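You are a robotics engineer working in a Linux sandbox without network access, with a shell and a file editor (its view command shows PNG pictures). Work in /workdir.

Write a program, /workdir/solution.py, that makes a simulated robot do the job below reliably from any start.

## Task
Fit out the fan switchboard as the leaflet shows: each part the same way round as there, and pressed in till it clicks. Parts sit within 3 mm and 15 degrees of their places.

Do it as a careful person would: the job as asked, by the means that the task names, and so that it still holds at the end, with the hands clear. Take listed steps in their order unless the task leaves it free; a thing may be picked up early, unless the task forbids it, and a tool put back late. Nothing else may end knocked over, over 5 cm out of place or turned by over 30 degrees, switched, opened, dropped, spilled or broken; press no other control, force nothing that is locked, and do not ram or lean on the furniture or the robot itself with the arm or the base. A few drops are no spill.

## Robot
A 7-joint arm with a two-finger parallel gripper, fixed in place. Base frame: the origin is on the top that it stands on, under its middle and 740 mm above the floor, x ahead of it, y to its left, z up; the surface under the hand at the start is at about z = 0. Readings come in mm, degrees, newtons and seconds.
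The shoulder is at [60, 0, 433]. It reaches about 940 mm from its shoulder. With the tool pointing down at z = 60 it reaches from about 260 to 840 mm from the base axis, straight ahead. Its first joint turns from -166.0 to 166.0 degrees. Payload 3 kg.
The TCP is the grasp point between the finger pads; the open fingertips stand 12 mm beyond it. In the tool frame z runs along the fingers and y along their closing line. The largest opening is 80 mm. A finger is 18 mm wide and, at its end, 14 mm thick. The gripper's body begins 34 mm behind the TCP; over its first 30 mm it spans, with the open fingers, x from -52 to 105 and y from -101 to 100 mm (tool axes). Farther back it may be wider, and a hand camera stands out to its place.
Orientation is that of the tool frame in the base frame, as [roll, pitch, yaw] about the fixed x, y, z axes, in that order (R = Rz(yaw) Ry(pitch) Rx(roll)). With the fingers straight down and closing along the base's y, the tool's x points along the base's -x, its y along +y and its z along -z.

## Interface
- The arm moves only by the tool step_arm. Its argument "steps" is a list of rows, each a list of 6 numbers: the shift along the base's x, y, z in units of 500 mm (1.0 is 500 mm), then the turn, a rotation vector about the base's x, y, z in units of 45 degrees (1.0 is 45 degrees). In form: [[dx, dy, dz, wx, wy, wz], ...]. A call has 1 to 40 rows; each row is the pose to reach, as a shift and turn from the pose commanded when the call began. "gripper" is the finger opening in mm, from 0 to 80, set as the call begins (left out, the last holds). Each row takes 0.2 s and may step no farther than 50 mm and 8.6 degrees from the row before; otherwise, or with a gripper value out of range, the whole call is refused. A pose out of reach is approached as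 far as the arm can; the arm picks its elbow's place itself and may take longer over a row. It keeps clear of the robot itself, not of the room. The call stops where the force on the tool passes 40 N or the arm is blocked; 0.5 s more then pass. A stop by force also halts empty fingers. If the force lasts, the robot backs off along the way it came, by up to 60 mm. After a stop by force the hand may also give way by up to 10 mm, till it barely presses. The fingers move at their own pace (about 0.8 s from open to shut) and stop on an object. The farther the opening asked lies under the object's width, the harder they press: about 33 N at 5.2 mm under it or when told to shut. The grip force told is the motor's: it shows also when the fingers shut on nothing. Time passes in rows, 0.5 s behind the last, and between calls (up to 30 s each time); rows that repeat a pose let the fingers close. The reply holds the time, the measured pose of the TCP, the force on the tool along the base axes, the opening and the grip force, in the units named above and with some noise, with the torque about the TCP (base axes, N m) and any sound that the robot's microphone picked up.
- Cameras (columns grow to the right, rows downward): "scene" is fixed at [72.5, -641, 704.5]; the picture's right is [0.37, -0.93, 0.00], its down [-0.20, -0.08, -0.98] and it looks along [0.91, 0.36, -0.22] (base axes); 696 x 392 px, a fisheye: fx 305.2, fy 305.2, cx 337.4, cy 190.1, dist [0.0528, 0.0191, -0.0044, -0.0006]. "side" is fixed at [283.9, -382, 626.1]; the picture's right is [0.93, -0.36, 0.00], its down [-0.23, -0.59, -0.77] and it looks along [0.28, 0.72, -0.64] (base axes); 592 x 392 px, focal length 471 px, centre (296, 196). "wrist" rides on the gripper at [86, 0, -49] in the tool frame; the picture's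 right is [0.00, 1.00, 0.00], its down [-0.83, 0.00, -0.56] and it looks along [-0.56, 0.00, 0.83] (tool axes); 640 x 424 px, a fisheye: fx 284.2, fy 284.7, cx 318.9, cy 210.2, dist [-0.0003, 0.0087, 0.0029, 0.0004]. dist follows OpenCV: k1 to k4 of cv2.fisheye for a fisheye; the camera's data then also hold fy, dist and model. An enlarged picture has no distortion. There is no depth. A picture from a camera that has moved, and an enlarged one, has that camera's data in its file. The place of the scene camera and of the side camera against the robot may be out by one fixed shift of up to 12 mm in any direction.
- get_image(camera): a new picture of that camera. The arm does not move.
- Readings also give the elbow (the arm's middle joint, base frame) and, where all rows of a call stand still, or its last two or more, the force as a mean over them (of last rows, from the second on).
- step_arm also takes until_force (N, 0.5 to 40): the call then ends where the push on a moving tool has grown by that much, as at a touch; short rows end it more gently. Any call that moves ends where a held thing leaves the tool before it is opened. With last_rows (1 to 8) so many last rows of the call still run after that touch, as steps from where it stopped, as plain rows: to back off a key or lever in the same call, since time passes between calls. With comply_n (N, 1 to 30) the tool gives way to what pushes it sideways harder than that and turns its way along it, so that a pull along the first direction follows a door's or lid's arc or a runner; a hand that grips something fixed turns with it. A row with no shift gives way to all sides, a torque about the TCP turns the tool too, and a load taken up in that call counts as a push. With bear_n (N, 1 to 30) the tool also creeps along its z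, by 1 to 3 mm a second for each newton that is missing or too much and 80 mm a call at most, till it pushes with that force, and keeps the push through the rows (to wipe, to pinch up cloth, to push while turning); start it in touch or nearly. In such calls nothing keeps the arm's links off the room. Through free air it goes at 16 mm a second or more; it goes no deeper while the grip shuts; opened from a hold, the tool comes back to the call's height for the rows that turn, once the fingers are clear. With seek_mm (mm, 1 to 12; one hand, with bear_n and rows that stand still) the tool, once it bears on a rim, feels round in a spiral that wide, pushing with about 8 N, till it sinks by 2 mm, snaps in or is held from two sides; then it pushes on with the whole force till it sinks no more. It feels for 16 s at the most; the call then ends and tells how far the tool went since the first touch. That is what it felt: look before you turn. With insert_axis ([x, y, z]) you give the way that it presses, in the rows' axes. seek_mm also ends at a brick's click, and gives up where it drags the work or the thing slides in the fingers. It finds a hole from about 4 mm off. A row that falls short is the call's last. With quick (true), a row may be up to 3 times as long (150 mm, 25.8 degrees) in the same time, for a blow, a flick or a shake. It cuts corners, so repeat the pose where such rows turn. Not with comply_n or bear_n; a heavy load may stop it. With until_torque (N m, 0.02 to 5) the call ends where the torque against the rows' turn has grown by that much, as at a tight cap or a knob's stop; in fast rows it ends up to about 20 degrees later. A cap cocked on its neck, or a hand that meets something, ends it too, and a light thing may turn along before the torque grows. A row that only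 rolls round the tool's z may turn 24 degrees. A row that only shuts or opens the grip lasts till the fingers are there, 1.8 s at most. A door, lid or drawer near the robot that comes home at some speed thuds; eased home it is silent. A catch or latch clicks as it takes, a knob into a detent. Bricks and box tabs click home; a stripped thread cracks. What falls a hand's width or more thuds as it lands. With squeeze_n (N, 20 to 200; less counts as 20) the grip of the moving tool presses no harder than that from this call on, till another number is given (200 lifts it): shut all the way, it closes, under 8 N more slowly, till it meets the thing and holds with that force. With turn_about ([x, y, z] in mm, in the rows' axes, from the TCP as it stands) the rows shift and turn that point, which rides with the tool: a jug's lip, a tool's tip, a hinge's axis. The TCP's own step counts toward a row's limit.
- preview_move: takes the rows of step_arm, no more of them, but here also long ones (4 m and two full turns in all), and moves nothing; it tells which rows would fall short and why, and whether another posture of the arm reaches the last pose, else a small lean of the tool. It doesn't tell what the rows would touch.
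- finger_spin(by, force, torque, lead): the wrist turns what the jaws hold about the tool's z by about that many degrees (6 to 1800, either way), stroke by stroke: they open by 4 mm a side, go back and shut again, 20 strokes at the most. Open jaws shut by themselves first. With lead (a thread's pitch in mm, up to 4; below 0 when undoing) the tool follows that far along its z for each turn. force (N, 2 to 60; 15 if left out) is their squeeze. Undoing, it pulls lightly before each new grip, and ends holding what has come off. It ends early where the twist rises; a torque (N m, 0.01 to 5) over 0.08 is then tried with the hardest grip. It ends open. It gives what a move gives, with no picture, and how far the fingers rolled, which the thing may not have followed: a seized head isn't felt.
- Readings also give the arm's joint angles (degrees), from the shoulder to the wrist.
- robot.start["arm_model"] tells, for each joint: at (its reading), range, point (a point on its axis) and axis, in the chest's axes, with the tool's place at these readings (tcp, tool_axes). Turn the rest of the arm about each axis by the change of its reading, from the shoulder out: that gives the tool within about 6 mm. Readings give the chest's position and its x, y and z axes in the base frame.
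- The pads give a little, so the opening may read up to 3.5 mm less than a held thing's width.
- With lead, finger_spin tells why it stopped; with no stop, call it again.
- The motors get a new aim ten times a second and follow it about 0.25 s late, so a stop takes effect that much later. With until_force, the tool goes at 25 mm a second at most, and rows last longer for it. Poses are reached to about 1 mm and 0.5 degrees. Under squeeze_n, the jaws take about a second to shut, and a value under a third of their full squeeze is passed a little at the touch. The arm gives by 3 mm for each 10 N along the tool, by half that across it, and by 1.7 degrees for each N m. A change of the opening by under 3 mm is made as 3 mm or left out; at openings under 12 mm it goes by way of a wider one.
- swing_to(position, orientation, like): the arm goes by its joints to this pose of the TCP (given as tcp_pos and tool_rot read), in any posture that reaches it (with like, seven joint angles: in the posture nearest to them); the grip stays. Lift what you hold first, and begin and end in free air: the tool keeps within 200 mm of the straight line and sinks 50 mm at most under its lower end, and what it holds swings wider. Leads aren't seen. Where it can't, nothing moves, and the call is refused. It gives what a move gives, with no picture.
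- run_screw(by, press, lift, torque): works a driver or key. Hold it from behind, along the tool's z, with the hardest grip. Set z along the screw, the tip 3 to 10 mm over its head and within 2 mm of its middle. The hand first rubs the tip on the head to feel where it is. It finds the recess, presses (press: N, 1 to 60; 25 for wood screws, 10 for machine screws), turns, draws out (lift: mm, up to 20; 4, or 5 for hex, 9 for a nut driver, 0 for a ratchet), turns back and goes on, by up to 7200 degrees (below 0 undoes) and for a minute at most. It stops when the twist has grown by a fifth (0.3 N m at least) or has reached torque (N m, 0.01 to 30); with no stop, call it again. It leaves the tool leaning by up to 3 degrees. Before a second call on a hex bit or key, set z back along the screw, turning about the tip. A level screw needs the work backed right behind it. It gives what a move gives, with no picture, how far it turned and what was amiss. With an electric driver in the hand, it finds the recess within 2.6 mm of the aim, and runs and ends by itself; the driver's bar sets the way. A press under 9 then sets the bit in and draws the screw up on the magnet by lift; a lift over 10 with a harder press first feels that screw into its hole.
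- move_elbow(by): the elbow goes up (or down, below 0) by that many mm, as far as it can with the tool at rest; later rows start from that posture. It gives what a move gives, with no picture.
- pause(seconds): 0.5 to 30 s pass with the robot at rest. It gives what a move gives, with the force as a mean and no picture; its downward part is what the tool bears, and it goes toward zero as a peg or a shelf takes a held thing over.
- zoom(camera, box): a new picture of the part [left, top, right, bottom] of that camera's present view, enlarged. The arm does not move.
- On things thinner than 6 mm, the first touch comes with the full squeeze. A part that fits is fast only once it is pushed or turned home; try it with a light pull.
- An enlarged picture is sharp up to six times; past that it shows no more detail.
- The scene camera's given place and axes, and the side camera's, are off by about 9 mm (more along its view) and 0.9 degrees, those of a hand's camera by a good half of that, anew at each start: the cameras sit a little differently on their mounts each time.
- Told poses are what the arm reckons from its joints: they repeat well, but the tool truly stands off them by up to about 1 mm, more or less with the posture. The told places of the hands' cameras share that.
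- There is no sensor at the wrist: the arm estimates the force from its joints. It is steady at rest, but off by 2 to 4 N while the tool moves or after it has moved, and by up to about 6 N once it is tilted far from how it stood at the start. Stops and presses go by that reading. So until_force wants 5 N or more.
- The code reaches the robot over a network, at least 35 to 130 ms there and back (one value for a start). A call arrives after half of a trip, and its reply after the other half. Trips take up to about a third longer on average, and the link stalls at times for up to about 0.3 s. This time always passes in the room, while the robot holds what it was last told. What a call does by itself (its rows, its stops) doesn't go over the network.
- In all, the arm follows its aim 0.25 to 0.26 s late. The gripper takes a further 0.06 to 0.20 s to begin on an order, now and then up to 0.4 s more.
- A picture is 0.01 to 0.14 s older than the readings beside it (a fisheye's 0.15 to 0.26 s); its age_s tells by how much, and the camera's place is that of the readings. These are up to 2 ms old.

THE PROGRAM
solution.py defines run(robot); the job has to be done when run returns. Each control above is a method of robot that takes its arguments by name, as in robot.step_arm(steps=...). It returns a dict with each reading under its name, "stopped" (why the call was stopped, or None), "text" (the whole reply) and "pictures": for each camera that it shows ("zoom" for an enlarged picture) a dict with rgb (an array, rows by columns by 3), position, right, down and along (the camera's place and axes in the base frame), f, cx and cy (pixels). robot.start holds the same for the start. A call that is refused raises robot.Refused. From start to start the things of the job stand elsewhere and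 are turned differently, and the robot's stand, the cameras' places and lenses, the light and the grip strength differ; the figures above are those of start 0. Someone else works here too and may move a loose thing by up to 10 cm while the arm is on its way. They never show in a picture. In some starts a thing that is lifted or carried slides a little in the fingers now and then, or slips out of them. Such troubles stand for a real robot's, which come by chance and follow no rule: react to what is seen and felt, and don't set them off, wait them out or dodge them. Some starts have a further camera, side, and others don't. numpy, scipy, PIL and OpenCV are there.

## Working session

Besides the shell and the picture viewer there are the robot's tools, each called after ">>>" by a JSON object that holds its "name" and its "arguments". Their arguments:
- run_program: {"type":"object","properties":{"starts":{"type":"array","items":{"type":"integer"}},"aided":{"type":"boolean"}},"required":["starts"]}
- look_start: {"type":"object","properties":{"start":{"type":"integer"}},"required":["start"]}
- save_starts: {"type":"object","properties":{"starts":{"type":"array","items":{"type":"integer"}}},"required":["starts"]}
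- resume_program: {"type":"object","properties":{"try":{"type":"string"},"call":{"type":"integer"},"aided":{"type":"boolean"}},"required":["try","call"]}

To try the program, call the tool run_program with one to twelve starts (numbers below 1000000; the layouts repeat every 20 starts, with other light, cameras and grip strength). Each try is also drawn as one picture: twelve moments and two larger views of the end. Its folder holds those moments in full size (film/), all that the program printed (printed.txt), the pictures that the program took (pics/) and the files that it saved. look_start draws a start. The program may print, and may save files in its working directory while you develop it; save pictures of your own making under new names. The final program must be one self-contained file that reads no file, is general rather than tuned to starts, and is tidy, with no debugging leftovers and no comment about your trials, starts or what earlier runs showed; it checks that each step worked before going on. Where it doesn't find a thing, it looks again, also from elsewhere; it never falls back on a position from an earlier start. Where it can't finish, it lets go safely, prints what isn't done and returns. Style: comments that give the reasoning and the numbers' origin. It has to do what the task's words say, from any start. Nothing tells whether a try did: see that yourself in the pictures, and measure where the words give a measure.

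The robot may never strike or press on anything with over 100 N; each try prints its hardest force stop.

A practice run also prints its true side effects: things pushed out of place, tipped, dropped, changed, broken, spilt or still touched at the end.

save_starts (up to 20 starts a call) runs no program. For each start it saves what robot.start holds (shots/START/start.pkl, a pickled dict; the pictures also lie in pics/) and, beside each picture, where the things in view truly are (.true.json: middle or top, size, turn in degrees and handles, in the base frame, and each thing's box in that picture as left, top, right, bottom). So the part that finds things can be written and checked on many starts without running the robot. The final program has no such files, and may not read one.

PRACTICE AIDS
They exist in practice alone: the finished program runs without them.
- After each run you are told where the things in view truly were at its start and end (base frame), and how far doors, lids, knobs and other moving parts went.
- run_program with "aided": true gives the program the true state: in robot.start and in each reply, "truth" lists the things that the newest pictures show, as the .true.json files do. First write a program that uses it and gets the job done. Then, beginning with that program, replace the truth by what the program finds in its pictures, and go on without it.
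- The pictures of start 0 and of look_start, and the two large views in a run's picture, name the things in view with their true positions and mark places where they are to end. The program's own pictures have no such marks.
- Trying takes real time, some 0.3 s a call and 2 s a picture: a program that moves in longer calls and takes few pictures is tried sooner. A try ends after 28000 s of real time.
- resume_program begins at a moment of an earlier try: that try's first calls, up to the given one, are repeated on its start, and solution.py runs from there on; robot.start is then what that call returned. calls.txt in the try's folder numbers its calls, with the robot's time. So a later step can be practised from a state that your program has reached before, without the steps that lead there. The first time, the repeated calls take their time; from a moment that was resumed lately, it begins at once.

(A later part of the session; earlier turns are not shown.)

```bash
cd /workdir && cat src/s3_vision.py
```

```text
# ---------------------------------------------------------------- seeing

def camera_pose(picture):
    return frame(picture['position'], np.c_[picture['right'], picture['down'], picture['along']])


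def pixels(lens, local):
    """Where points, given in the camera's axes, show in a picture made with this lens."""
    x, y, z = np.moveaxis(local, -1, 0)
    if lens.get('model') == 'fisheye':
        off_axis = np.hypot(x, y) + 1e-9
        angle = np.arctan2(off_axis, z)
        scale = angle * np.polyval([*lens['dist'][::-1], 1], angle ** 2) / off_axis
    else:
        scale = 1 / np.maximum(z, 1e-3)
    return np.stack([lens['cx'] - 0.5 + lens['f'] * scale * x,
                     lens['cy'] - 0.5 + lens.get('fy', lens['f']) * scale * y], -1)


def shade_of(rgb):
    """Log brightness and the log ratios red : green and blue : green. Against the table's
    own shade these hardly change with exposure, light and colour cast."""
    red, green, blue = np.moveaxis(rgb + 8, -1, 0)
    level = (red + green + blue) / 3
    # The camera squeezes its highlights together, which would make white pass for grey.
    return np.log(np.stack([level + 2 * (level - 230).clip(0), red / green, blue / green], -1))


# Shades relative to the table's, from pictures under many lights. For each colour: the ranges
# of brightness, red and blue on faces that look up, then on steep faces.
SHADES = {
    'table': [((-0.7, 0.5), (-0.04, 0.04), (-0.04, 0.03))] * 2,
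    'dark': [((-0.85, -0.05), (0.16, 0.27), (0.04, 0.15)), ((-1.7, -0.8), (0.06, 0.19), (-0.04, 0.09))],
    'white': [((0.6, 1.1), (0.17, 0.26), (0.05, 0.12)), ((-0.3, 0.7), (0.15, 0.24), (-0.02, 0.08))],
    'grey': [((0.05, 0.45), (0.18, 0.24), (0.1, 0.16)), ((-0.55, 0.15), (0.12, 0.21), (0.06, 0.14))],
    'ivory': [((0.35, 1.0), (0.24, 0.3), (-0.1, -0.03)), ((-0.4, 0.55), (0.17, 0.27), (-0.17, -0.06))],
    'pocket': [((-1.1, 0.5), (0.22, 0.31), (-0.13, -0.02))] * 2,
    'metal': [((-0.3, 1.0), (0.11, 0.29), (-0.14, 0.15))] * 2,
    'red': [((-0.35, 0.4), (0.7, 1.5), (-0.07, 0.1)), ((-1.1, 0.1), (0.7, 1.55), (-0.13, 0.04))],
    'green': [((-0.25, 0.35), (-0.42, -0.15), (-0.33, -0.14)), ((-1.2, -0.3), (-0.52, -0.2), (-0.36, -0.2))],
    'brass': [((-0.1, 0.9), (0.2, 0.38), (-0.46, -0.18)), ((-0.9, -0.1), (0.03, 0.25), (-0.55, -0.33))],
    'blue': [((-0.1, 0.5), (-0.25, 0.1), (0.28, 0.62)), ((-1.1, -0.3), (-0.33, -0.12), (0.3, 0.57))],
    'wood': [((-0.9, 0.0), (0.38, 0.6), (-0.15, 0.0)), ((-1.2, -0.2), (0.3, 0.6), (-0.3, 0.0))],
}
SHADE_SLACK = np.array([0.15, 0.03, 0.03])


def misfit(shades, colour, steep=False):
    """How far shades lie outside a colour's range: 0 inside it, 1 at three times the slack or more."""
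    low, high = np.array(SHADES[colour][int(steep)]).T
    excess = np.maximum(low - shades, shades - high).clip(0) / SHADE_SLACK
    return np.minimum(dot(excess, excess) / 9, 1)


class View:
    """A picture of the wrist camera, and where that camera stood."""

    def __init__(self, picture, tool, opening, mount):
        self.picture, self.tool = picture, tool
        self.rgb = cv2.GaussianBlur(picture['rgb'].astype(np.float32), (0, 0), 1.0)
        self.hand = [(solid, tool) for solid in hand_solids(opening)[:3]]
        self.correct(mount)
        # The table's shade is that of the commonest grey-green in the picture.
        shades = shade_of(self.rgb[::4, ::4]).reshape(-1, 3)
        self.table = np.array([4.6, -0.19, -0.12])
        for window in (0.12, 0.06, 0.04):
            alike = (abs(shades - self.table)[:, 1:] < window).all(1) & (shades[:, 0] > 3.6)
            if alike.any():
                self.table = np.median(shades[alike], 0)

    def correct(self, mount):
        """`mount` is the pose, in the tool's frame, by which the camera sits off its told place."""
        self.pose = self.tool @ mount @ inverse(self.tool) @ camera_pose(self.picture)
        self.eye = self.pose[:3, 3]

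    def pixels(self, points):
        return pixels(self.picture, (points - self.eye) @ self.pose[:3, :3])

    def pixel_size(self, point):
        return norm(point - self.eye) / self.picture['f']

    def colours(self, points):
        """The colours seen at a two-dimensional array of points."""
        return cv2.remap(self.rgb, self.pixels(points).astype(np.float32), None, cv2.INTER_CUBIC,
                         borderMode=cv2.BORDER_REPLICATE).clip(0, 255)

    def shades(self, points):
        return shade_of(self.colours(points)) - self.table

    def sees(self, points, blockers=(), margin=1.0):
        """Which points lie in the picture, hidden neither by the hand nor by a (solid, pose) blocker."""
        flat = points.reshape(-1, 3)
        where = self.pixels(flat)
        seen = ((where > 3) & (where < np.array(self.rgb.shape[1::-1]) - 4)).all(1)
        for solid, T in [*self.hand, *blockers]:
            back = inverse(T)
            seen[seen] = ~solid.hides(apply(back, flat[seen]), apply(back, self.eye), margin)
        return seen.reshape(points.shape[:-1])

    def outline(self, solids, T, blockers):
        size = max(np.ptp(solid.corners, axis=0).max() for solid in solids)
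        points, across = outline(solids, apply(inverse(T), self.eye), min(size / 30, 5))
        points, across = apply(T, points), across @ T[:3, :3].T
        seen = self.sees(points, blockers)
        return points[seen], across[seen]

    def contrast(self, points, across, reach):
        """The colour gradient, per pixel and relative to the brightness, along a line across each point."""
        pixel = self.pixel_size(points.mean(0))
        count = int(reach / (0.6 * pixel)) + 2
        offsets = np.arange(-count, count + 1) * 0.6 * pixel
        along = np.cross(across, unit(points - self.eye)) * 2 * pixel
        line = points[:, None] + across[:, None] * offsets[:, None]
        colour = sum(self.colours(line + side * along[:, None]) for side in (-1, 0, 1)) / 3
        gradient = norm(colour[:, 2:] - colour[:, :-2]) / 1.2
        level = ndimage.uniform_filter1d(colour.mean(2), 13, axis=1, mode='nearest')[:, 1:-1]
        return offsets[1:-1], gradient / (level + 25)


FAINT_EDGE = 0.02  # grain stays under this gradient


def nearest_edges(view, points, across, reach):
    """How far across each point the nearest strong edge lies; NaN where there is none."""
    offsets, contrast = view.contrast(points, across, reach)
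    before, here, after = contrast[:, :-2], contrast[:, 1:-1], contrast[:, 2:]
    peaks = (here >= before) & (here > after) & (here > FAINT_EDGE)
    rating = peaks * np.sqrt(here) * np.exp(-1.5 * (offsets[1:-1] / reach) ** 2)
    best = np.arange(len(points)), rating.argmax(1)
    between = (after - before)[best] / (2 * np.maximum((2 * here - before - after)[best], 1e-9))
    return np.where(peaks[best], offsets[1:-1][best[1]] + between * (offsets[1] - offsets[0]), np.nan)


def fit_edges(view, solids, T, spread, pivot=None, blockers=()):
    """Move a model till its edges lie on the picture's. Gives the pose and the share of edges found.

    `spread` tells how far off T may be: three shifts along the pivot frame's axes and three turns
    about them. The three loosest are searched on a grid, since an edge is easily mistaken for a
    parallel one; least squares then settle all six.
    """
    pivot = pose(apply(T, solids[0].corners.mean(0))) if pivot is None else pivot
    spread, change = np.array(spread, float), np.zeros(6)
    fine = max(0.35, 1.2 * view.pixel_size(pivot[:3, 3]))

    def model():
        moved = pivot @ pose(change[:3], change[3:]) @ inverse(pivot) @ T
        points, across = view.outline(solids, moved, blockers)
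        lever = np.radians(np.cross(points - pivot[:3, 3], across))
        return moved, points, across, np.c_[across @ pivot[:3, :3], lever @ pivot[:3, :3]]

    for stage, extent in [('search', 1), ('search', 0.25), ('settle', 4), ('settle', 2.5), ('settle', 2)]:
        _, points, across, effect = model()
        if len(points) < 12:
            return T, 0.0
        if stage == 'search':
            sway = spread * extent * abs(effect).max(0)
            trials = np.zeros((15 ** 3, 6))
            loosest = np.argsort(-sway)[:3]
            trials[:, loosest] = np.mgrid[-1:1:15j, -1:1:15j, -1:1:15j].reshape(3, -1).T * (spread * extent)[loosest]
            shifts = trials @ effect.T
            offsets, contrast = view.contrast(points, across, abs(shifts).max() + fine)
            step = offsets[1] - offsets[0]
            strength = ndimage.maximum_filter1d(contrast / (contrast + 3 * FAINT_EDGE),
                                                1 + 2 * int(sway.max() / 14 / step + 0.5), axis=1)
            scores = strength[np.arange(len(points)), np.rint((shifts - offsets[0]) / step).astype(int)].mean(1)
            far = (change + trials) / np.maximum(spread, 1e-6)
            change = change + trials[np.argmax(scores - 0.02 * dot(far, far))]
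        else:
            found = nearest_edges(view, points, across, extent * fine)
            effect, found = effect[np.isfinite(found)], found[np.isfinite(found)]
            # Points on one edge err together, so all of them count as 30 independent ones.
            prior, step = np.diag(4 / np.maximum(spread, 1e-3) ** 2), np.zeros(6)
            for _ in range(6):
                weight = 30 / len(points) * (2 / fine) ** 2 / (1 + ((found - effect @ step) / (extent * fine / 4)) ** 2)
                step = np.linalg.solve(effect.T * weight @ effect + prior, effect.T * weight @ found - prior @ change)
            change = change + step
    moved, points, across, _ = model()
    if len(points) < 12:
        return T, 0.0
    return moved, np.mean(abs(nearest_edges(view, points, across, 2 * fine)) < fine)


def level_grid(centre, count, cell):
    """A square of points in a level plane; rows run along y and columns along x."""
    steps = (np.arange(count) - count // 2) * cell
    return centre + steps[None, :, None] * X + steps[:, None, None] * Y


def paint(solids, T, eye, grid, cell):
    """The model as the eye sees it against a level grid: a mask for each (colour, steep)."""
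    local_eye = apply(inverse(T), eye)
    canvas, labels = np.zeros(grid.shape[:2], np.uint8), {}
    # The solids are stacked along the part's z, so the farthest along z is painted first.
    for solid in sorted(solids, key=lambda s: -abs(local_eye[2] - np.clip(local_eye[2], *s.span))):
        for plane, face in zip(solid.planes, solid.faces):
            if plane[:3] @ local_eye + plane[3] > 0:
                rays = apply(T, face) - eye
                spots = eye + rays * ((grid[0, 0, 2] - eye[2]) / np.minimum(rays[:, 2], -1e-3))[:, None]
                label = labels.setdefault((solid.colour, T[2, :3] @ plane[:3] < 0.6), len(labels) + 1)
                corners = ((spots - grid[0, 0])[:, :2] / cell * 16).clip(-1e5, 1e5).astype(np.int32)
                cv2.fillConvexPoly(canvas, corners, label, cv2.LINE_8, 4)
    return {key: canvas == label for key, label in labels.items()}


class Patch:
    """The picture's shades on a level grid, for sliding painted models over them."""

    def __init__(self, view, centre, cell, blockers=(), backdrop=('table',), count=128):
        self.view, self.cell, self.grid = view, cell, level_grid(centre, count, cell)
        self.shades, self.seen = view.shades(self.grid), view.sees(self.grid, blockers)
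        # Shadows and pools of light change the brightness from place to place.
        table = self.seen & (misfit(self.shades, 'table') < 0.1)
        if table.mean() > 0.1:
            self.shades = self.shades - np.median(self.shades[table], 0)
        # A cell speaks for a model where it has the model's colour, and against it where it has
        # another one, most of all the backdrop's.
        self.backdrop = np.min([misfit(self.shades, colour) for colour in backdrop], 0).clip(0, 0.65)
        self.spectra = {}
        shifts = fft.fftfreq(count, 1 / count) * cell
        self.shifts = shifts[None, :, None] * X + shifts[:, None, None] * Y
        self.distances = norm(self.shifts)

    def shows(self, colour, reach):
        """Whether a fingernail's area of this colour lies within reach of the middle."""
        alike = np.minimum(misfit(self.shades, colour), misfit(self.shades, colour, True)) < self.backdrop - 0.3
        return (alike & self.seen & (fft.fftshift(self.distances) < reach)).sum() * self.cell ** 2 > 60

    def spectrum(self, key):
        if key not in self.spectra:
            gain = (self.backdrop - misfit(self.shades, *key)) / 0.65 * self.seen
            self.spectra[key] = fft.rfft2(gain.astype(np.float32))
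        return self.spectra[key]

    def backdrop_shares(self, solids, T):
        """How much of the model's place shows only the backdrop, and how much of a ring round it does.

        Round the model, what blockers hide counts as backdrop and what lies outside the picture does not.
        """
        inside = np.any([*paint(solids, T, self.view.eye, self.grid, self.cell).values()], 0)
        gap = ndimage.distance_transform_edt(~inside) * self.cell
        bare = self.backdrop < 0.4
        return bare[inside].mean(), ((bare | ~self.seen) & self.view.sees(self.grid))[(gap > 2) & (gap < 8)].mean()

    def slide(self, solids, T, reach):
        """Shift a model to its best place: the area that speaks for it, that area's share, the pose."""
        masks = paint(solids, T, self.view.eye, self.grid, self.cell)
        scores = fft.irfft2(sum(self.spectrum(key) * fft.rfft2(mask.astype(np.float32)).conj()
                                for key, mask in masks.items()))
        best = np.unravel_index(np.argmax(np.where(self.distances <= reach, scores, -np.inf)), scores.shape)
        area = sum(mask.sum() for mask in masks.values())
        return scores[best] * self.cell ** 2, scores[best] / max(area, 1), pose(self.shifts[best]) @ T


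# Weights on log red, green and blue that make a mark of each colour stand out from its ground by about 1.
MARK_WEIGHTS = {'red': (1, -1, 0), 'dark': (-0.3, -0.3, -0.3), 'white': (1, 0, 0)}


def read_marks(view, kind, T):
    """Of the poses that share this outline, the one that the part's marks show; None if they do not tell."""
    if not kind.marks:
        return T
    if unit(view.eye - T[:3, 3]) @ T[:3, 2] < 0.2:
        return None
    spots = np.vstack([(mark.corners + 2 * mark.corners.mean(0)) / 3 for mark in kind.marks])
    twins = np.array([T @ pose(turn=turn * Z) for turn in kind.turns])
    points = apply(twins, spots)
    seen = view.sees(points)
    if seen.mean(1).min() < 0.5:
        return None
    strength = np.log(view.colours(points) + 8) @ MARK_WEIGHTS[kind.marks[0].colour]
    strength = (strength * seen).sum(1) / seen.sum(1)
    best = strength.argmax()
    rivals = abs(wrap(np.array(kind.turns) - kind.turns[best])) > 30
    if strength[best] - strength[rivals].max() < 0.3:
        return None
    if kind.round:
        # A pointer's own edges tell its way better than its place on the face does.
        pointer, _ = fit_edges(view, kind.marks, twins[best], (0.5, 0.5, 1, 0, 0, 15), twins[best])
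        return frame(T[:3, 3], pointer[:3, :3])
    return twins[best]


def settle(view, kind, T, blockers):
    """Fit a resting part's edges. It may lean a little more or less than its model, on a cleat for one."""
    spin = 0 if kind.round and abs(T[2, 2]) > 0.9 else 10
    return fit_edges(view, kind.solids, T, (4, 4, 0.7, 1, 1, spin), pose(apply(T, kind.middle)), blockers)


def locate(view, kinds, spot, reach, blockers=(), expected=None):
    """The part, of one of these kinds, that rests within reach of the spot: its kind and pose, or None.

    Every way of lying is painted at every heading and slid over the colours; the best few are then
    judged by their edges as well.
    """
    area = Patch(view, spot + 12 * Z, 1.25, blockers, ('table',) if spot[2] < 20 else ('table', 'wood'))
    guesses = []
    for kind in kinds:
        if area.shows(kind.solids[:2][-1].colour, reach + kind.radius):
            for down in kind.downs:
                span = 360 if abs(down[2]) < 0.999 else 1 if kind.round else 180
                slid = (area.slide(kind.solids, kind.resting(down, spot, yaw), reach) for yaw in range(0, span, 15))
                guesses.append((*max(slid, key=lambda guess: guess[0]), kind))
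    guesses.sort(key=lambda guess: -guess[0])
    best, best_rating = None, 0
    for score, share, T, kind in guesses[:4]:
        if share > 0.3 and score > 0.7 * guesses[0][0]:
            # A switch's rocker slopes, so its edges differ from its twin's.
            twins = [T @ pose(turn=turn * Z) for turn in (HALF_TURNS if kind is SWITCH else [0])]
            T, support = max((settle(view, kind, twin, blockers) for twin in twins), key=lambda fit: fit[1])
            score, share, _ = area.slide(kind.solids, T, 0)
            # Parts seldom lie on their face, and in shade white passes for grey.
            rating = score * support * (0.8 if T[2, 2] < -0.5 else 1) * (1.25 if kind is expected else 1)
            # A part stands free; what runs on past the outline belongs to something larger.
            if share > 0.45 and support > 0.55 and rating > best_rating and area.backdrop_shares(kind.solids, T)[1] > 0.55:
                best, best_rating = (kind, T), rating
    return best


def board_guesses(view):
    """Rough poses of brown boxes of the board's size in a wide picture, the likeliest first."""
    grid = level_grid(BOARD_TOP * Z, 250, 8)
    brown = (misfit(view.shades(grid), 'wood') < 0.5) & view.sees(grid) & (norm(grid) < 900)
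    density = cv2.blur(brown.astype(np.float32), (21, 21))
    guesses = []
    while density.max() > 0.3 and len(guesses) < 4:
        spot = grid[np.unravel_index(density.argmax(), density.shape)]
        density[norm(grid - spot) < 180] = 0
        area = Patch(view, spot, 4)
        guesses.append(max((area.slide([BOX], pose(spot - BOARD_TOP * Z, yaw * Z), 100) for yaw in range(0, 180, 5)),
                           key=lambda guess: guess[0]))
    return [T for _, share, T in sorted(guesses, key=lambda guess: -guess[0]) if share > 0.25]


def fit_board(view, guess):
    """The board's pose from a rough one that may be half a turn off; the holes tell which way round."""
    fits = []
    for turn in HALF_TURNS:
        T, _ = fit_edges(view, BOARD_LINES, guess @ pose(turn=turn * Z), (25, 25, 1, 0.2, 0.2, 8))
        fits.append(fit_edges(view, BOARD_LINES, T, (8, 8, 20, 1, 1, 1)))
    return max(fits, key=lambda fit: fit[1])


def calibrate(views, board, mount):
    """The camera's mounting error and the board's pose that make all views of the board agree.

    The told mount is off by some 5 mm and half a degree, more than a hole's lead-in forgives.
    The board's size and height are known and views from different sides show the rest.
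    """
    for _ in range(2):
        effects, gaps = [], []
        for view in views:
            view.correct(mount)
            seen_at, support = fit_edges(view, BOARD_LINES, board, (14, 14, 16, 1, 1, 1))
            seen_at, support = fit_edges(view, BOARD_LINES, seen_at, (3, 3, 4, 1, 1, 1))
            if support < 0.5:
                continue
            points, across = view.outline(BOARD_LINES, seen_at, ())
            axes, lever = view.tool[:3, :3], np.radians(np.cross(points - view.tool[:3, 3], across))
            board_turn = np.radians(np.cross(points - board[:3, 3], across))[:, 2]
            weight = np.sqrt(10 / len(points)) / 0.3
            effects.append(np.c_[-across @ axes, -lever @ axes, across[:, :2], board_turn] * weight)
            gaps.append(dot(points - apply(board @ inverse(seen_at), points), across) * weight)
        if not gaps:
            raise Setback('the board could not be measured')
        prior = np.diag([1 / 6] * 3 + [1 / 0.5] * 3 + [1e-3] * 3)
        so_far = np.r_[mount[:3, 3], turn_of(mount), 0, 0, 0]
        step = np.linalg.lstsq(np.vstack([*effects, prior]), np.concatenate([*gaps, -prior @ so_far]), rcond=None)[0]
        mount = pose(step[:3], step[3:6]) @ mount
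        board = pose((*step[6:8], 0)) @ board @ pose(turn=step[8] * Z)
    return board, mount


def find_leaflet(view, board):
    """The leaflet's pose, from its pale rim against the table behind the board; None if not seen."""
    half, slope = LEAFLET_WIDTH / 2, LEAFLET_SLOPE
    front, side = np.linspace(-half + 8, half - 8, 24), np.linspace(8, 50, 6)
    paper = np.array([(x, 3, 3 * slope) for x in front] + [(s * (half - 5), y, y * slope) for s in (-1, 1) for y in side])
    table = np.array([(x, -6, 0) for x in front] + [(s * (half + 8), y, 0) for s in (-1, 1) for y in side - 12])
    trials = np.array([board @ pose((x, y, 0), yaw * Z)
                       for x in range(-160, 161, 8) for y in range(140, 270, 3) for yaw in range(-12, 13, 2)])
    on_paper = view.shades(apply(trials, paper))
    pale = np.minimum(misfit(on_paper, 'table'), (on_paper[..., 0] / 0.25).clip(0, 1))
    scores = pale.mean(1) - misfit(view.shades(apply(trials, table)), 'table').mean(1)
    if scores.max() < 0.5:
        return None
    best = trials[scores > scores.max() - 0.03]
    return frame(best[:, :3, 3].mean(0), Rotation.from_matrix(best[:, :3, :3]).mean().as_matrix())
```

```bash
cd /workdir && cat src/s4_arm.py
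```

```text
# ---------------------------------------------------------------- the arm
# Link lengths and joint ranges are those of robot.start["arm_model"], the ranges less 2 degrees.

SHOULDER = np.array([60.0, 0, 433])
UPPER_ARM, FOREARM, ELBOW_JOG, WRIST_JOG, HAND_LENGTH = 316, 384, 82.5, 88, 207
JOINT_RANGES = np.array([(-164, 164), (-99, 99), (-164, 164), (6, 174), (-164, 164), (-33, 179), (-209, 119)])
STRAIGHT_DOWN = pose(turn=180 * Y)
GIVE = 0.3  # mm for each newton along the tool
TOUCH = 8   # the force reading is off by up to 6 N, so only this much is surely a touch


def polar(tool):
    """A tool pose as the arm sees it: bearing, reach, height, lean (two numbers) and roll.

    Roll is 0 with the camera toward the robot and runs with the last joint, so it is cut where
    that joint's range has its gap. Blending these numbers never winds the wrist into its stop.
    """
    offset = tool[:3, 3] - SHOULDER
    axes = pose(turn=-bearing(offset) * Z) @ tool
    lean = tipping(-Z, axes[:3, 2])
    x = (pose(turn=-lean) @ axes)[:3, 0]
    roll = wrap(np.degrees(np.arctan2(x[1], -x[0])) + 45) - 45
    return np.array([bearing(offset), norm(offset[:2]), tool[2, 3], lean[0], lean[1], roll])


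def from_polar(numbers):
    around, reach, height, lean_x, lean_y, roll = numbers
    return (pose((*SHOULDER[:2], 0), around * Z) @ pose((reach, 0, height), (lean_x, lean_y, 0))
            @ STRAIGHT_DOWN @ pose(turn=roll * Z))


def swung(v, axis, angle):
    cos, sin = np.cos(angle)[..., None], np.sin(angle)[..., None]
    return v * cos + np.cross(axis, v) * sin + axis * dot(axis, v)[..., None] * (1 - cos)


def angle_about(a, b, axis):
    return np.arctan2(dot(np.cross(a, b), axis), dot(a, b))


def postures(tools):
    """For each tool pose the easiest joint angles, their strain (inf: out of reach) and points in the links, up to the elbow.

    With the last joint set, the other six follow in closed form. Strain grows as the elbow leaves
    the upright plane, the forearm twists or a joint nears its stop; the robot's own choice of
    posture follows the unstrained ones.
    """
    rolls = np.array([polar(tool)[5] for tool in tools])
    q7 = np.radians(rolls[:, None] + np.repeat(np.arange(-90, 91, 2.5), 2))
    branch = np.resize([1, -1], q7.shape[1])
    x, y, z, tcp = (tools[:, None, :3, k] for k in range(4))
    jog = y * np.sin(q7)[..., None] - x * np.cos(q7)[..., None]
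    wrist = tcp - HAND_LENGTH * z - WRIST_JOG * jog
    span, line = norm(wrist - SHOULDER), unit(wrist - SHOULDER)
    upper, fore = np.hypot(UPPER_ARM, ELBOW_JOG), np.hypot(FOREARM, ELBOW_JOG)
    upper_skew, fore_skew = np.arctan2(ELBOW_JOG, UPPER_ARM), np.arctan2(ELBOW_JOG, FOREARM)
    with np.errstate(invalid='ignore', divide='ignore'):
        q4 = np.arccos((span ** 2 - upper ** 2 - fore ** 2) / (2 * upper * fore)) + upper_skew + fore_skew
        splay = np.arccos((span ** 2 + fore ** 2 - upper ** 2) / (2 * span * fore)) + fore_skew
        ahead, aside = dot(z, line), dot(jog, line)
        q6 = np.arctan2(aside, ahead) + branch * np.arccos(np.cos(splay) / np.hypot(ahead, aside))
        q6 = (q6 + np.pi / 2) % (2 * np.pi) - np.pi / 2
        fore_axis = z * np.cos(q6)[..., None] + jog * np.sin(q6)[..., None]
        elbow_axis = unit(np.cross(line, fore_axis))
        upper_axis = swung(fore_axis, elbow_axis, -q4)
        sign = np.sign(dot(np.cross(Z, upper_axis), elbow_axis))
        q1 = np.arctan2(sign * upper_axis[..., 1], sign * upper_axis[..., 0])
        q2 = sign * np.arccos(upper_axis[..., 2].clip(-1, 1))
        q3 = angle_about(heading(np.degrees(q1) + 90), elbow_axis, upper_axis)
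        q5 = angle_about(elbow_axis, np.cross(jog, z), fore_axis)
        joints = np.degrees(np.stack([q1, q2, q3, q4, q5, q6, q7], -1))
        margin = np.minimum(joints - JOINT_RANGES[:, 0], JOINT_RANGES[:, 1] - joints)
        strain = (joints[..., 2] / 40) ** 2 + (joints[..., 4] / 70) ** 2 + ((15 - margin).clip(0) ** 2).sum(-1) / 100
        strain = np.where((margin.min(-1) > 0) & (strain < 6), strain, np.inf)
    best = np.arange(len(tools)), strain.argmin(1)
    wrist, jog, fore_axis = wrist[best], jog[best], np.nan_to_num(fore_axis[best])
    bulge = 60 * np.cross(jog, z[:, 0])  # the forearm holds the wrist from one side
    links = ([wrist + WRIST_JOG * jog, wrist + bulge, wrist + bulge - 120 * fore_axis]
             + [wrist - way * fore_axis for way in (0, 90, 180, 270, FOREARM)])
    return joints[best], strain[best], np.stack(links, 1)


def between(start, goal, step, turn=7.0):
    """Poses on the straight way to the goal, at most `step` mm and `turn` degrees apart."""
    shift, rotation = difference(start, goal)
    count = int(max(norm(shift) / step, norm(rotation) / turn)) + 1
    return [frame(start[:3, 3] + shift * s, pose(turn=rotation * s)[:3, :3] @ start[:3, :3])
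            for s in np.arange(1, count + 1) / count]


class Arm:
    """The robot's controls, in terms of poses."""

    def __init__(self, robot):
        self.robot, self.reading = robot, robot.start
        self.lens = robot.start['pictures']['wrist']
        self.camera = inverse(self.tool) @ camera_pose(self.lens)
        self.mount = np.eye(4)
        self.clicked = False  # set when the microphone hears a part snap home

    @property
    def tool(self):
        axes = Rotation.from_euler('xyz', self.reading['tool_rot'], degrees=True).as_matrix()
        return frame(self.reading['tcp_pos'], axes)

    @property
    def opening(self):
        return self.reading['width']

    def rows(self, poses):
        tool, rows, last = self.tool, [], np.zeros(3)
        for T in poses:
            shift, turn = difference(tool, T)
            # Past half a turn the rotation vector must grow on rather than flip.
            last = min(turn, turn - 360 * unit(turn), key=lambda option: norm(option - last))
            rows.append(np.r_[shift / 500, last / 45].round(6).tolist())
        return rows

    def step(self, poses, **options):
        try:
            self.reading = self.robot.step_arm(steps=self.rows(poses), **options)
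        except self.robot.Refused as refusal:
            raise Setback(f'a move was refused: {refusal}') from refusal
        self.clicked |= 'snap' in self.reading['text']
        return self.reading['stopped']

    def wait(self, rows=2, **options):
        return self.step([self.tool] * rows, **options)

    def move(self, waypoints, step=35, **options):
        """Go through the waypoints and come to rest, so that a picture may follow."""
        poses = [self.tool]
        for waypoint in waypoints:
            poses += between(poses[-1], waypoint, step)
        poses = poses[1:] + poses[-1:]
        while poses:
            # A call takes 40 rows, and its rotation vectors must stay well under half a turn.
            count = 1 + len(list(itertools.takewhile(lambda T: norm(difference(self.tool, T)[1]) < 110, poses[:39])))
            stopped = self.step(poses[:count], **options)
            if stopped:
                raise Setback(f'the arm was stopped: {stopped}')
            poses = poses[count:]
        shift, turn = difference(self.tool, waypoints[-1])
        if norm(shift) > 15 or norm(turn) > 4:
            raise Setback('the arm fell short of its goal')

    def feel(self, goal):
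        """Creep straight to the goal, but stop at a touch and ease off. Gives the way that was left."""
        if not self.step([*between(self.tool, goal, 5), goal], until_force=TOUCH):
            return 0.0
        left = norm(difference(self.tool, goal)[0])
        self.ease()
        return left

    def ease(self):
        """Rise by as much as the arm has given way, so that it no longer presses down."""
        self.step([raised(self.tool, GIVE * max(0, self.reading['wrist_force'][2]))] * 2)

    def unwind(self):
        """As the wrist rolls, the elbow drifts aside; swing it back to the posture that the plans assume."""
        drift = abs(postures(self.tool[None])[0][0] - self.reading['joint angles']).max()
        if not drift > 20:
            return
        # By the arm's model the tool sags by up to drift^2 / 85 mm on the way.
        above = raised(self.tool, min(drift ** 2 / 85, 60))
        joints, strain, _ = postures(above[None])
        if strain[0] < 1.5:
            self.step(between(self.tool, above, 35))
            with contextlib.suppress(self.robot.Refused):
                self.reading = self.robot.swing_to(
                    position=self.reading['tcp_pos'], orientation=self.reading['tool_rot'], like=joints[0].tolist())

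    def follow(self, route, goal, then, **options):
        """Follow a route and sink to the goal, leg by leg, as long as the robot expects to get there and on through `then`."""
        legs = np.array_split(route, 1 + int(abs(polar(route[-1]) - polar(route[0]))[[0, 3, 4, 5]].sum() / 150))
        for leg in legs:
            if not self.reaches([*leg, goal, *then] if leg is legs[-1] else leg):
                return False
            # The repeated pose lets the lagging arm reach the corner instead of cutting it.
            self.move([leg[0], *leg], **options)
            self.unwind()
        self.move([goal])
        return True

    def reaches(self, waypoints):
        """Whether the robot itself expects to follow these waypoints from where it stands."""
        spaced = waypoints[::-1][::len(waypoints) // 40 + 1][::-1]
        try:
            return 'fall short' not in self.robot.preview_move(steps=self.rows(spaced))['text']
        except self.robot.Refused:
            return False

    def look(self, spot=None, radius=None):
        """The wrist camera's whole picture, or an enlarged one of what lies within `radius` of the spot."""
        if spot is None:
            picture = self.robot.get_image(camera='wrist')['pictures']['wrist']
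        else:
            local = apply(inverse(self.tool @ self.mount @ self.camera), spot)
            size = np.array(self.lens['rgb'].shape[1::-1])
            half = int(np.clip(self.lens['f'] * radius / norm(local), 40, 190))
            middle = pixels(self.lens, local).clip(half, size - half).astype(int)
            box = [*(middle - half).tolist(), *(middle + half).tolist()]
            picture = self.robot.zoom(camera='wrist', box=box)['pictures']['zoom']
        # The camera's told place stands a millimetre or two off the tool's; all is measured from the tool.
        return View({**picture, 'position': apply(self.tool, self.camera[:3, 3])}, self.tool, self.opening, self.mount)
```

```bash
cd /workdir && cat src/s5_bench.py src/s6_plan.py
```

```text
# ---------------------------------------------------------------- the bench

def skin(solids, spacing):
    """Points that cover the solids' surfaces, corners included."""
    points = []
    for face in (face for solid in solids for face in solid.faces):
        for a, b in zip(face[1:], face[2:]):
            count = int(2 * max(norm(a - face[0]), norm(b - face[0])) / spacing) + 1
            shares = np.array([(i, j) for i in range(count + 1) for j in range(count + 1 - i)]) / count
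            points.append(face[0] + shares @ np.array([a - face[0], b - face[0]]))
    points = np.vstack(points)
    thinned = np.unique(np.floor(points / spacing), axis=0, return_index=True)[1]
    return np.vstack([points[thinned]] + [solid.corners for solid in solids])


FINGER_SKIN = skin(hand_solids(0)[1:2], 6)
BODY_SKIN = np.vstack([skin(HAND_BODY[:3], 10), skin(HAND_BODY[3:], 25)])
LINK_SKIN = 65 * unit([p for p in itertools.product((-1, 0, 1), (-1, 0, 1), (-1, 0)) if any(p)])
# The elbow's housing stands out by 120 mm, and the robot may put it 50 mm aside of where it is expected.
ELBOW_SKIN = 170 * heading(np.arange(0, 360, 30))

HOVER = 45  # height over a hold from which the camera checks the part
MAP_CELL, MAP_COUNT = 2, 1100
MAP_GRID = level_grid(np.zeros(3), MAP_COUNT, MAP_CELL).astype(np.float32)


def cells(points):
    index = (points[..., :2] / MAP_CELL + MAP_COUNT // 2 + 0.5).astype(int).clip(0, MAP_COUNT - 1)
    return index[..., 1], index[..., 0]


def stamp(relief, points):
    """Raise the relief under the points' hull to their top."""
    rows, columns = cells(points)
    window = relief[rows.min():rows.max() + 1, columns.min():columns.max() + 1]
    hull = cv2.convexHull(np.c_[columns - columns.min(), rows - rows.min()].astype(np.int32))
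    np.maximum(window, cv2.fillConvexPoly(np.zeros_like(window), hull, float(points[:, 2].max())), out=window)


def widened(relief, margin):
    size = 2 * round(margin / MAP_CELL) + 1
    return cv2.dilate(relief, cv2.getStructuringElement(cv2.MORPH_ELLIPSE, (size, size)))


def headroom(relief, points):
    return (points[..., 2] - relief[cells(points)]).min(-1)


def hand_room(relief, tools, openings):
    """The least height of the hand over the relief at each pose, less a margin of 3 for its body."""
    finger = FINGER_SKIN + np.reshape(openings, (-1, 1, 1)) / 2 * Y
    fingers = np.concatenate([finger, finger * (1, -1, 1)], 1)
    return np.minimum(headroom(relief, apply(tools, fingers)), headroom(relief, apply(tools, BODY_SKIN)) - 3)


def link_room(relief, links):
    points = (links[:, :, None] + LINK_SKIN).reshape(len(links), -1, 3)
    return np.minimum(headroom(relief, points), headroom(relief, links[:, -1:] + ELBOW_SKIN)) - 10


class Space:
    """Where the hand and the arm fit among the things on the bench, but for the piece that is handled."""

    def __init__(self, bench, without=None):
        relief, self.fixed, self.mishaps = bench.relief(without), bench.fixed, bench.mishaps
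        # Things stand within 2 mm of where they were seen, and a moving arm strays by up to 10.
        self.near, self.wide = widened(relief, 2), widened(relief, 11)

    def rate(self, tools, openings):
        """The cost of working at each pose: its strain and more where it is tight; inf where it cannot be done."""
        openings, cost = np.broadcast_to(openings, len(tools)), np.full(len(tools), np.inf)
        fits = hand_room(self.near, tools, openings) > 1
        if fits.any():
            tools, openings = tools[fits], openings[fits]
            _, strain, links = postures(tools)
            # The hand comes from above and leaves that way.
            strain = np.maximum(strain, postures(raised(tools, HOVER))[1])
            strain += (hand_room(self.wide, tools, openings) < 1) + 1.5 * (link_room(self.wide, links) < 0)
            for T in self.mishaps:
                strain += 2 * ((norm(tools[:, :3, 3] - T[:3, 3]) < 20) & (norm(turn_of(tools @ inverse(T))) < 14))
            cost[fits] = np.where(link_room(self.near, links) > 0, strain, np.inf)
        return cost

    def route_cost(self, tools, opening, load):
        """A route keeps a wide margin all along, but where it leads out of or into a tight place."""
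        _, strain, links = postures(tools)

        def free(relief, clearance):
            room = np.minimum(hand_room(relief, tools, opening), link_room(relief, links) + clearance)
            if load is not None:
                room = np.minimum(room, headroom(relief, apply(tools, load)))
            return (room > clearance) & np.isfinite(strain)

        roomy = free(self.wide, 12)
        if roomy.all():
            return strain.max()
        fits, inner = free(self.near, 1), np.flatnonzero(roomy)
        if not fits[fits.argmax():].all() or (len(inner) and not roomy[inner[0]:inner[-1]].all()):
            return np.inf
        return strain[fits].max() + 6 * (~roomy).sum() + 20 * (~fits).sum()

    def routes(self, start, goal, opening, load=None):
        """The two best free ways from start to a point above the goal: straight up, then across.

        `load` holds points of a carried part in the tool's frame. As any careful person would,
        the arm carries it low, and over the bare table rather than over other things.
        """
        a, b = polar(start), polar(goal)
        travel = abs(b - a) * (np.radians(max(a[1], b[1])), 1, 1, 0, 0, 0)
        count = int(max(norm(travel) / 30, (abs(b - a)[[0, 3, 4, 5]].sum()) / 8)) + 1
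        shares = np.linspace(0, 1, count + 1)
        found = [(90, None)] * 2
        for lift, bulge in itertools.product((0, 15, 30, 50, 80, 120, 170, 230, 300), (0, 90, -90, 180)):
            cost = lift / 60 + abs(bulge) / 200
            if cost < found[1][0]:
                numbers = a + (b - a) * shares[:, None]
                numbers[:, 1] += bulge * np.sin(np.pi * shares)
                numbers[:, 2] = np.maximum(numbers[:, 2], min(a[2], b[2]) + lift)
                tools = np.array([from_polar(row) for row in numbers])
                cost += self.route_cost(tools, opening, load)
                if load is not None:
                    cost += (norm(np.diff(tools[:, :3, 3], axis=0)) * (self.fixed[cells(tools[1:, :3, 3])] > 0)).sum() / 100
                found = sorted([*found, (cost, tools)], key=lambda way: way[0])
        return [tools for _, tools in found[:2] if tools is not None]


class Piece:
    """One part, and where it was last seen or put."""

    def __init__(self, kind, T):
        self.kind, self.pose = kind, T
        self.shifts = 0  # how often it was moved only to get a better hold of it
        self.setbacks = 0

    @property
    def corners(self):
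        return apply(self.pose, self.kind.corners)

    @property
    def middle(self):
        return apply(self.pose, self.kind.middle)

    @property
    def upright(self):
        return self.pose[2, 2] > 0.97


class Bench:
    """What is known of the table and of the things on it."""

    def __init__(self):
        self.board = self.leaflet = None
        self.loose, self.fitted = [], {}
        self.mishaps = []  # tool poses that could not be reached, or at which something went wrong
        self.bare = np.zeros((MAP_COUNT, MAP_COUNT), bool)
        self.clutter = np.zeros(self.bare.shape, np.float32)
        # Till the leaflet is found, anything may be as tall as that.
        self.fixed = np.full(self.bare.shape, LEAFLET_HEIGHT, np.float32)

    def furnish(self, board, leaflet):
        self.board, self.leaflet = board, leaflet
        x, y, _ = np.moveaxis((MAP_GRID - leaflet[:3, 3]) @ leaflet[:3, :3], -1, 0)
        # The margins cover the error of the leaflet's measured pose.
        wedge = ((y + 6) * LEAFLET_SLOPE).clip(0, LEAFLET_HEIGHT + 5) * (abs(x) < LEAFLET_WIDTH / 2 + 12)
        # Beyond the job's share of the bench stand the walls, behind and to the left,
        # and to the right another job with a leaflet of its own.
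        x, y, _ = np.moveaxis((MAP_GRID - board[:3, 3]) @ board[:3, :3], -1, 0)
        walls = 2000 * ((y > 390) | (x < -590))
        neighbour = np.maximum(120 * (x > 560), (LEAFLET_SLOPE * (y - 160)).clip(0, LEAFLET_HEIGHT) * (x > 470))
        self.fixed = np.maximum.reduce([wedge, walls, neighbour]).astype(np.float32)
        for solid, T in self.furniture():
            if solid is not LEAFLET:
                stamp(self.fixed, apply(T, solid.corners))

    def furniture(self):
        return ([(solid, self.board) for solid in (BOX, *CLEATS)] + [(LEAFLET, self.leaflet)]
                + [(solid, np.eye(4)) for solid in STAND])

    def pieces(self, without=None):
        return [piece for piece in (*self.loose, *self.fitted.values()) if piece is not without]

    def wanted(self):
        return Counter(kind for step, (kind, _, _) in enumerate(STEPS) if step not in self.fitted)

    def doubtful(self):
        """The pieces of a kind that is listed too often: one was mistaken, or has been moved and listed twice."""
        surplus = Counter(piece.kind for piece in self.loose) - self.wanted()
        return [piece for piece in self.loose if piece.kind in surplus]

    def blockers(self, near, without=None):
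        """The other parts that may hide something near this spot, each solid with its pose."""
        return [(solid, piece.pose) for piece in self.pieces(without) if norm(piece.middle - near) < 130
                for solid in piece.kind.solids]

    def relief(self, without=None):
        """A map of heights."""
        relief = np.maximum(self.fixed, self.clutter)
        for piece in self.pieces(without):
            for solid in piece.kind.solids:
                stamp(relief, apply(piece.pose, solid.corners))
        return relief

    def floor(self, spot):
        """The point under this spot on which a part would rest: on the board, or else on the table."""
        x, y, _ = apply(inverse(self.board), spot)
        return np.array([spot[0], spot[1], BOARD_TOP if abs(x) < 110 and abs(y) < 80 else 0.0])

    def scan(self, view, spot):
        """Bring the loose parts, the bare table and the clutter round the spot up to date."""
        furniture, doubtful = self.furniture(), self.doubtful()
        for piece in list(self.loose):
            blockers = furniture + self.blockers(piece.middle, piece)
            if view.sees(piece.corners, blockers).mean() > 0.9 and piece.middle[2] < BOARD_TOP:
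                gone, _ = Patch(view, piece.middle, 1.25, blockers).backdrop_shares(piece.kind.solids, piece.pose)
                if gone > 0.5 or (piece in doubtful and norm(piece.middle - spot) < 100):
                    self.loose.remove(piece)

        grid = level_grid(spot * (1, 1, 0) + 8 * Z, 240, MAP_CELL)
        known = [(solid, piece.pose) for piece in self.pieces() for solid in piece.kind.solids[:2]]
        seen = view.sees(grid, furniture + known, 4)
        shades = view.shades(grid)
        table = seen & (misfit(shades, 'table') < 0.5)
        odd = ndimage.binary_opening(seen & ~table, np.ones((4, 4)))
        x, y, _ = np.moveaxis(apply(inverse(self.board), grid), -1, 0)
        todo = odd & (x > -560) & (x < 480) & (y > -365) & (y < 360)
        while todo.any():
            thickness = ndimage.distance_transform_edt(np.pad(todo, 1))[1:-1, 1:-1] * MAP_CELL
            if thickness.max() < 6:
                break
            seed = grid[np.unravel_index(thickness.argmax(), thickness.shape)] * (1, 1, 0)
            found = locate(view, self.wanted(), seed, 22, furniture + self.blockers(seed))
            if found:
                self.loose.append(Piece(*found))
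                todo &= view.sees(grid, [(solid, found[1]) for solid in found[0].solids[:2]], 5)
            todo &= norm((grid - seed)[..., :2]) > (6 if found else thickness.max() + 12)

        # What is not recognised counts as tall as the tallest part, but for the red scrap tray of 24 mm.
        red = ndimage.binary_dilation(misfit(shades, 'red', True) < 0.5, iterations=6)
        self.bare[cells(grid[table])], self.clutter[cells(grid[table])] = True, 0
        self.bare[cells(grid[odd])], self.clutter[cells(grid[odd])] = False, np.where(red, 25, 46)[odd]
        # What the pictures showed of a known part is no clutter, and the table goes on under it.
        for piece in self.loose:
            around = level_grid(piece.middle, 60, MAP_CELL)
            around = around[norm(around - piece.middle) < piece.kind.radius + 22]
            self.bare[cells(around)], self.clutter[cells(around)] = True, 0

    def free_spots(self, piece, avoid=None, count=10):
        """Places on the table to put the piece down for a while, with a cost for each: roomy, near, easy to reach."""
        free = ndimage.binary_closing(self.bare[::4, ::4], iterations=2) & (widened(self.relief(piece), 4)[::4, ::4] == 0)
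        room, points = ndimage.distance_transform_edt(free) * 4 * MAP_CELL, MAP_GRID[::4, ::4].astype(float)
        reach = norm((points - SHOULDER)[..., :2])
        cost = (((110 - room).clip(0) / 40) ** 2 + ((abs(reach - 510) - 60).clip(0) / 90) ** 2
                + norm(points - piece.middle) / 400 + norm(points - self.board[:3, 3]) / 600)
        cost[room < piece.kind.radius + 25] = np.inf
        if avoid is not None:
            cost[norm(points - avoid) < 170] = np.inf
        spots = []
        while len(spots) < count and np.isfinite(cost.min()):
            best = np.unravel_index(cost.argmin(), cost.shape)
            spots.append((points[best], cost[best]))
            cost[norm(points - points[best]) < 60] = np.inf
        return spots


# ---------------------------------------------------------------- planning a hold

PLAY, TIGHT_PLAY = 14, 8  # how much wider than the part the fingers open
TIP_CLEARANCE = 3         # of the fingertips over the table
FINGER_CORNERS = hand_solids(0)[0].corners * (1, 0, 1)


class Hold:
    """A way to take a piece: the tool's pose, the width between the pads, and how awkward it is."""

    def __init__(self, piece, tool, width, cost):
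        self.tool, self.width, self.cost = tool, width, cost
        self.opening = min(width + PLAY, FULL_OPENING)
        self.held = inverse(tool) @ piece.pose  # the part in the tool's frame
        # Taken across its corners, a part swivels till a flat side lies on each pad.
        self.swivelled = np.ptp(piece.corners @ heading(bearing(tool[:3, 1]) + np.arange(-45, 46, 3)).T, axis=0).min()


class Move:
    """Taking a piece with a hold and bringing it to `goal`: its seat, or a spot on the table."""

    def __init__(self, purpose, hold, goal, cost):
        self.purpose, self.hold, self.goal, self.cost = purpose, hold, goal, cost


def hold_on(piece, closing, tilt, next_floor=None):
    """Close along this level direction, leaning by `tilt` about it, on the part's outermost points.

    The hand is drawn back till its fingertips clear the table, and also `next_floor`: the plane
    (downward normal, height), in the part's frame, on which the part is to be put.
    """
    corners, line = piece.corners, heading(closing)
    along = corners @ line
    middle = (corners[along > along.max() - 1.5].mean(0) + corners[along < along.min() + 1.5].mean(0)) / 2
    middle += line * ((along.max() + along.min()) / 2 - middle @ line)
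    tool = pose(middle, (closing - 90) * Z) @ STRAIGHT_DOWN @ pose(turn=tilt * Y) @ pose(-PAD_MIDDLE * Z)
    floors = [(Z, corners[:, 2].min())]
    if next_floor:
        up = piece.pose[:3, :3] @ -next_floor[0]
        floors.append((up, up @ piece.pose[:3, 3] + next_floor[1]))
    for up, level in floors:
        tool = pose(up * max(0, level + TIP_CLEARANCE - (apply(tool, FINGER_CORNERS) @ up).min())) @ tool
    return tool, np.ptp(along)


class Planner:
    """Chooses the next move for one piece among the things as they stand now."""

    def __init__(self, bench, piece, avoid=None):
        self.bench, self.piece = bench, piece
        self.rate = Space(bench, piece).rate
        self.spots = bench.free_spots(piece, avoid)

    def holds(self, piece, closings, tilts, next_floor=None):
        """The feasible holds, the best first. `closings` pairs each closing direction with a cost."""
        holds = [Hold(piece, *hold_on(piece, closing, tilt, next_floor), cost + (tilt / 60) ** 2)
                 for closing, cost in closings for tilt in tilts]
        holds = [hold for hold in holds if hold.width + TIGHT_PLAY < FULL_OPENING]
        if not holds:
            return []
        tools = np.array([hold.tool for hold in holds])
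        roomy = self.rate(tools, [hold.opening for hold in holds])
        narrow = self.rate(tools, [hold.width + TIGHT_PLAY for hold in holds]) + 1.5
        for hold, with_play, without in zip(holds, roomy, narrow):
            if without < with_play:
                hold.opening = hold.width + TIGHT_PLAY
            hold.cost += min(with_play, without)
        return sorted((hold for hold in holds if np.isfinite(hold.cost)), key=lambda hold: hold.cost)

    def best_goals(self, purpose, hold, goals, costs):
        """Moves that bring the hold to each goal that the hand can get at, the best first."""
        costs = hold.cost + costs + self.rate(np.array(goals) @ inverse(hold.held), hold.width + TIGHT_PLAY + 2)
        return [Move(purpose, hold, goals[k], costs[k]) for k in np.argsort(costs) if np.isfinite(costs[k])]

    def table_goals(self, down, step=30):
        goals = [(self.piece.kind.resting(down, spot, bearing(spot - SHOULDER) + yaw), cost)
                 for spot, cost in self.spots for yaw in range(0, 360, step)]
        return [goal for goal, _ in goals], np.array([cost for _, cost in goals])

    def fittings(self, piece, seat):
        """From above onto an upright part, and straight down into the seat."""
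        if not piece.upright:
            return []
        kind, ahead = piece.kind, bearing(piece.pose[:3, 1])
        closings = ([(ahead + turn, 0) for turn in range(0, 360, 30)] if kind.round else
                    [(ahead, 0), (ahead + 180, 0), (ahead + 90, 2), (ahead - 90, 2)])
        goals = [seat @ pose(turn=turn * Z) for turn in ([0] if kind.marks else kind.turns[::10 if kind.round else 1])]
        # The camera sees the seat best, and the wrist is easiest, with little roll.
        return [move for hold in self.holds(piece, closings, [0], (-Z, kind.grip - TIP_CLEARANCE))
                for move in self.best_goals('fit', hold, goals, np.array(
                    [abs(polar(goal @ inverse(hold.held))[5]) / 300 for goal in goals]))[:1]]

    def turning_holds(self, piece):
        """Holds that can tip the part a quarter turn toward upright, each with the way it then rests.

        The hand leans one way to take the part and the other way to put it down. It can lean about
        50 degrees with the camera on top and 35 with the camera below, just enough for that.
        """
        kind, axes = piece.kind, piece.pose[:3, :3]
        if piece.upright:
            return []
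        down = -axes[2]
        if down[2] < 0.5:
            rests = [-Z]
        elif kind.round:
            rests = [heading(way) for way in (0, 90, 180, 270)]
        else:
            rests = [kind.downs[1], kind.downs[1] * (-1, 1, 1)]
        found = []
        for rest in rests:
            hinge = bearing(axes @ np.cross(down, rest))
            tilts = [tilt for tilt in np.arange(-55, 56, 2.5) if abs(tilt) > norm(tipping(down, rest)) - 65]
            for hold in self.holds(piece, [(hinge, 0), (hinge + 180, 0)], tilts, (rest, -(kind.corners @ rest).max())):
                options = []
                # Let go with a slight lean, the part drops onto its foot by itself: it topples only past 20 degrees.
                for lean in (0, 4, 8):
                    released = pose(turn=lean * unit(tipping(rest, down)))[:3, :3] @ rest
                    tool = kind.resting(released, np.zeros(3), 0) @ inverse(hold.held)
                    spare = min(apply(T, BODY_SKIN)[:, 2].min() for T in (tool, hold.tool))
                    if spare > 4.5 and apply(tool, FINGER_CORNERS)[:, 2].min() > 1:
                        cost = lean / 6 + (12 - spare).clip(0) / 5 + (norm(tipping(tool[:3, 2], -Z)) / 60) ** 2
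                        options.append((cost, lean, released))
                if options:
                    cost, _, released = min(options)
                    hold.cost += cost
                    found.append((hold, released))
        return sorted(found, key=lambda entry: entry[0].cost)

    def turnings(self):
        return [move for hold, down in self.turning_holds(self.piece)[:8] if self.spots
                for move in self.best_goals('turn', hold, *self.table_goals(down))[:6]]

    def shifts(self, seat=None):
        """Carry the part, lying as it does, to a spot where the next move is easy.

        Any hold will do, even a slanting one across its corners where the arm barely reaches.
        """
        piece = self.piece
        level = [(bearing(piece.pose[:3, k]), cost) for k, cost in enumerate((0.3, 0, 1.2)) if abs(piece.pose[2, k]) < 0.3]
        square = [(way + half, cost) for way, cost in level for half in HALF_TURNS]
        if piece.kind.round and abs(piece.pose[2, 2]) > 0.9:
            square = [(way, 0) for way in range(0, 360, 20)]
        slanting = [(way + off, cost + 1.5 + abs(off) / 15) for way, cost in square[:4]
                    for off in (-45, -30, -20, -10, 10, 20, 30)]
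        holds = self.holds(piece, square, range(-50, 51, 5))
        if not holds or holds[0].cost > 2.5:
            holds = sorted(holds + self.holds(piece, slanting, range(-45, 46, 3)), key=lambda hold: hold.cost)
        if not holds or not self.spots:
            return []
        goals, costs = self.table_goals(-piece.pose[2, :3])
        moves = sorted((move for hold in holds[:4] for move in self.best_goals('shift', hold, goals, costs)[:10]),
                       key=lambda move: move.cost)
        if seat is None:
            return moves
        outlook = {}
        for move in moves:
            if id(move.goal) not in outlook:
                there = Piece(piece.kind, move.goal)
                following = (self.fittings(there, seat) if there.upright else [hold for hold, _ in self.turning_holds(there)])
                outlook[id(move.goal)] = min([option.cost for option in following] + [6])
            move.cost += 1.5 + 2 * piece.shifts + outlook[id(move.goal)]
        return moves

    def moves(self, seat):
        """All moves that bring the piece nearer to its seat, the best first."""
        moves = self.fittings(self.piece, seat) + self.turnings()
        if min([move.cost for move in moves] + [np.inf]) > (2.5 if self.piece.upright else 5):
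            moves += self.shifts(seat)
        return sorted(moves, key=lambda move: move.cost)
```

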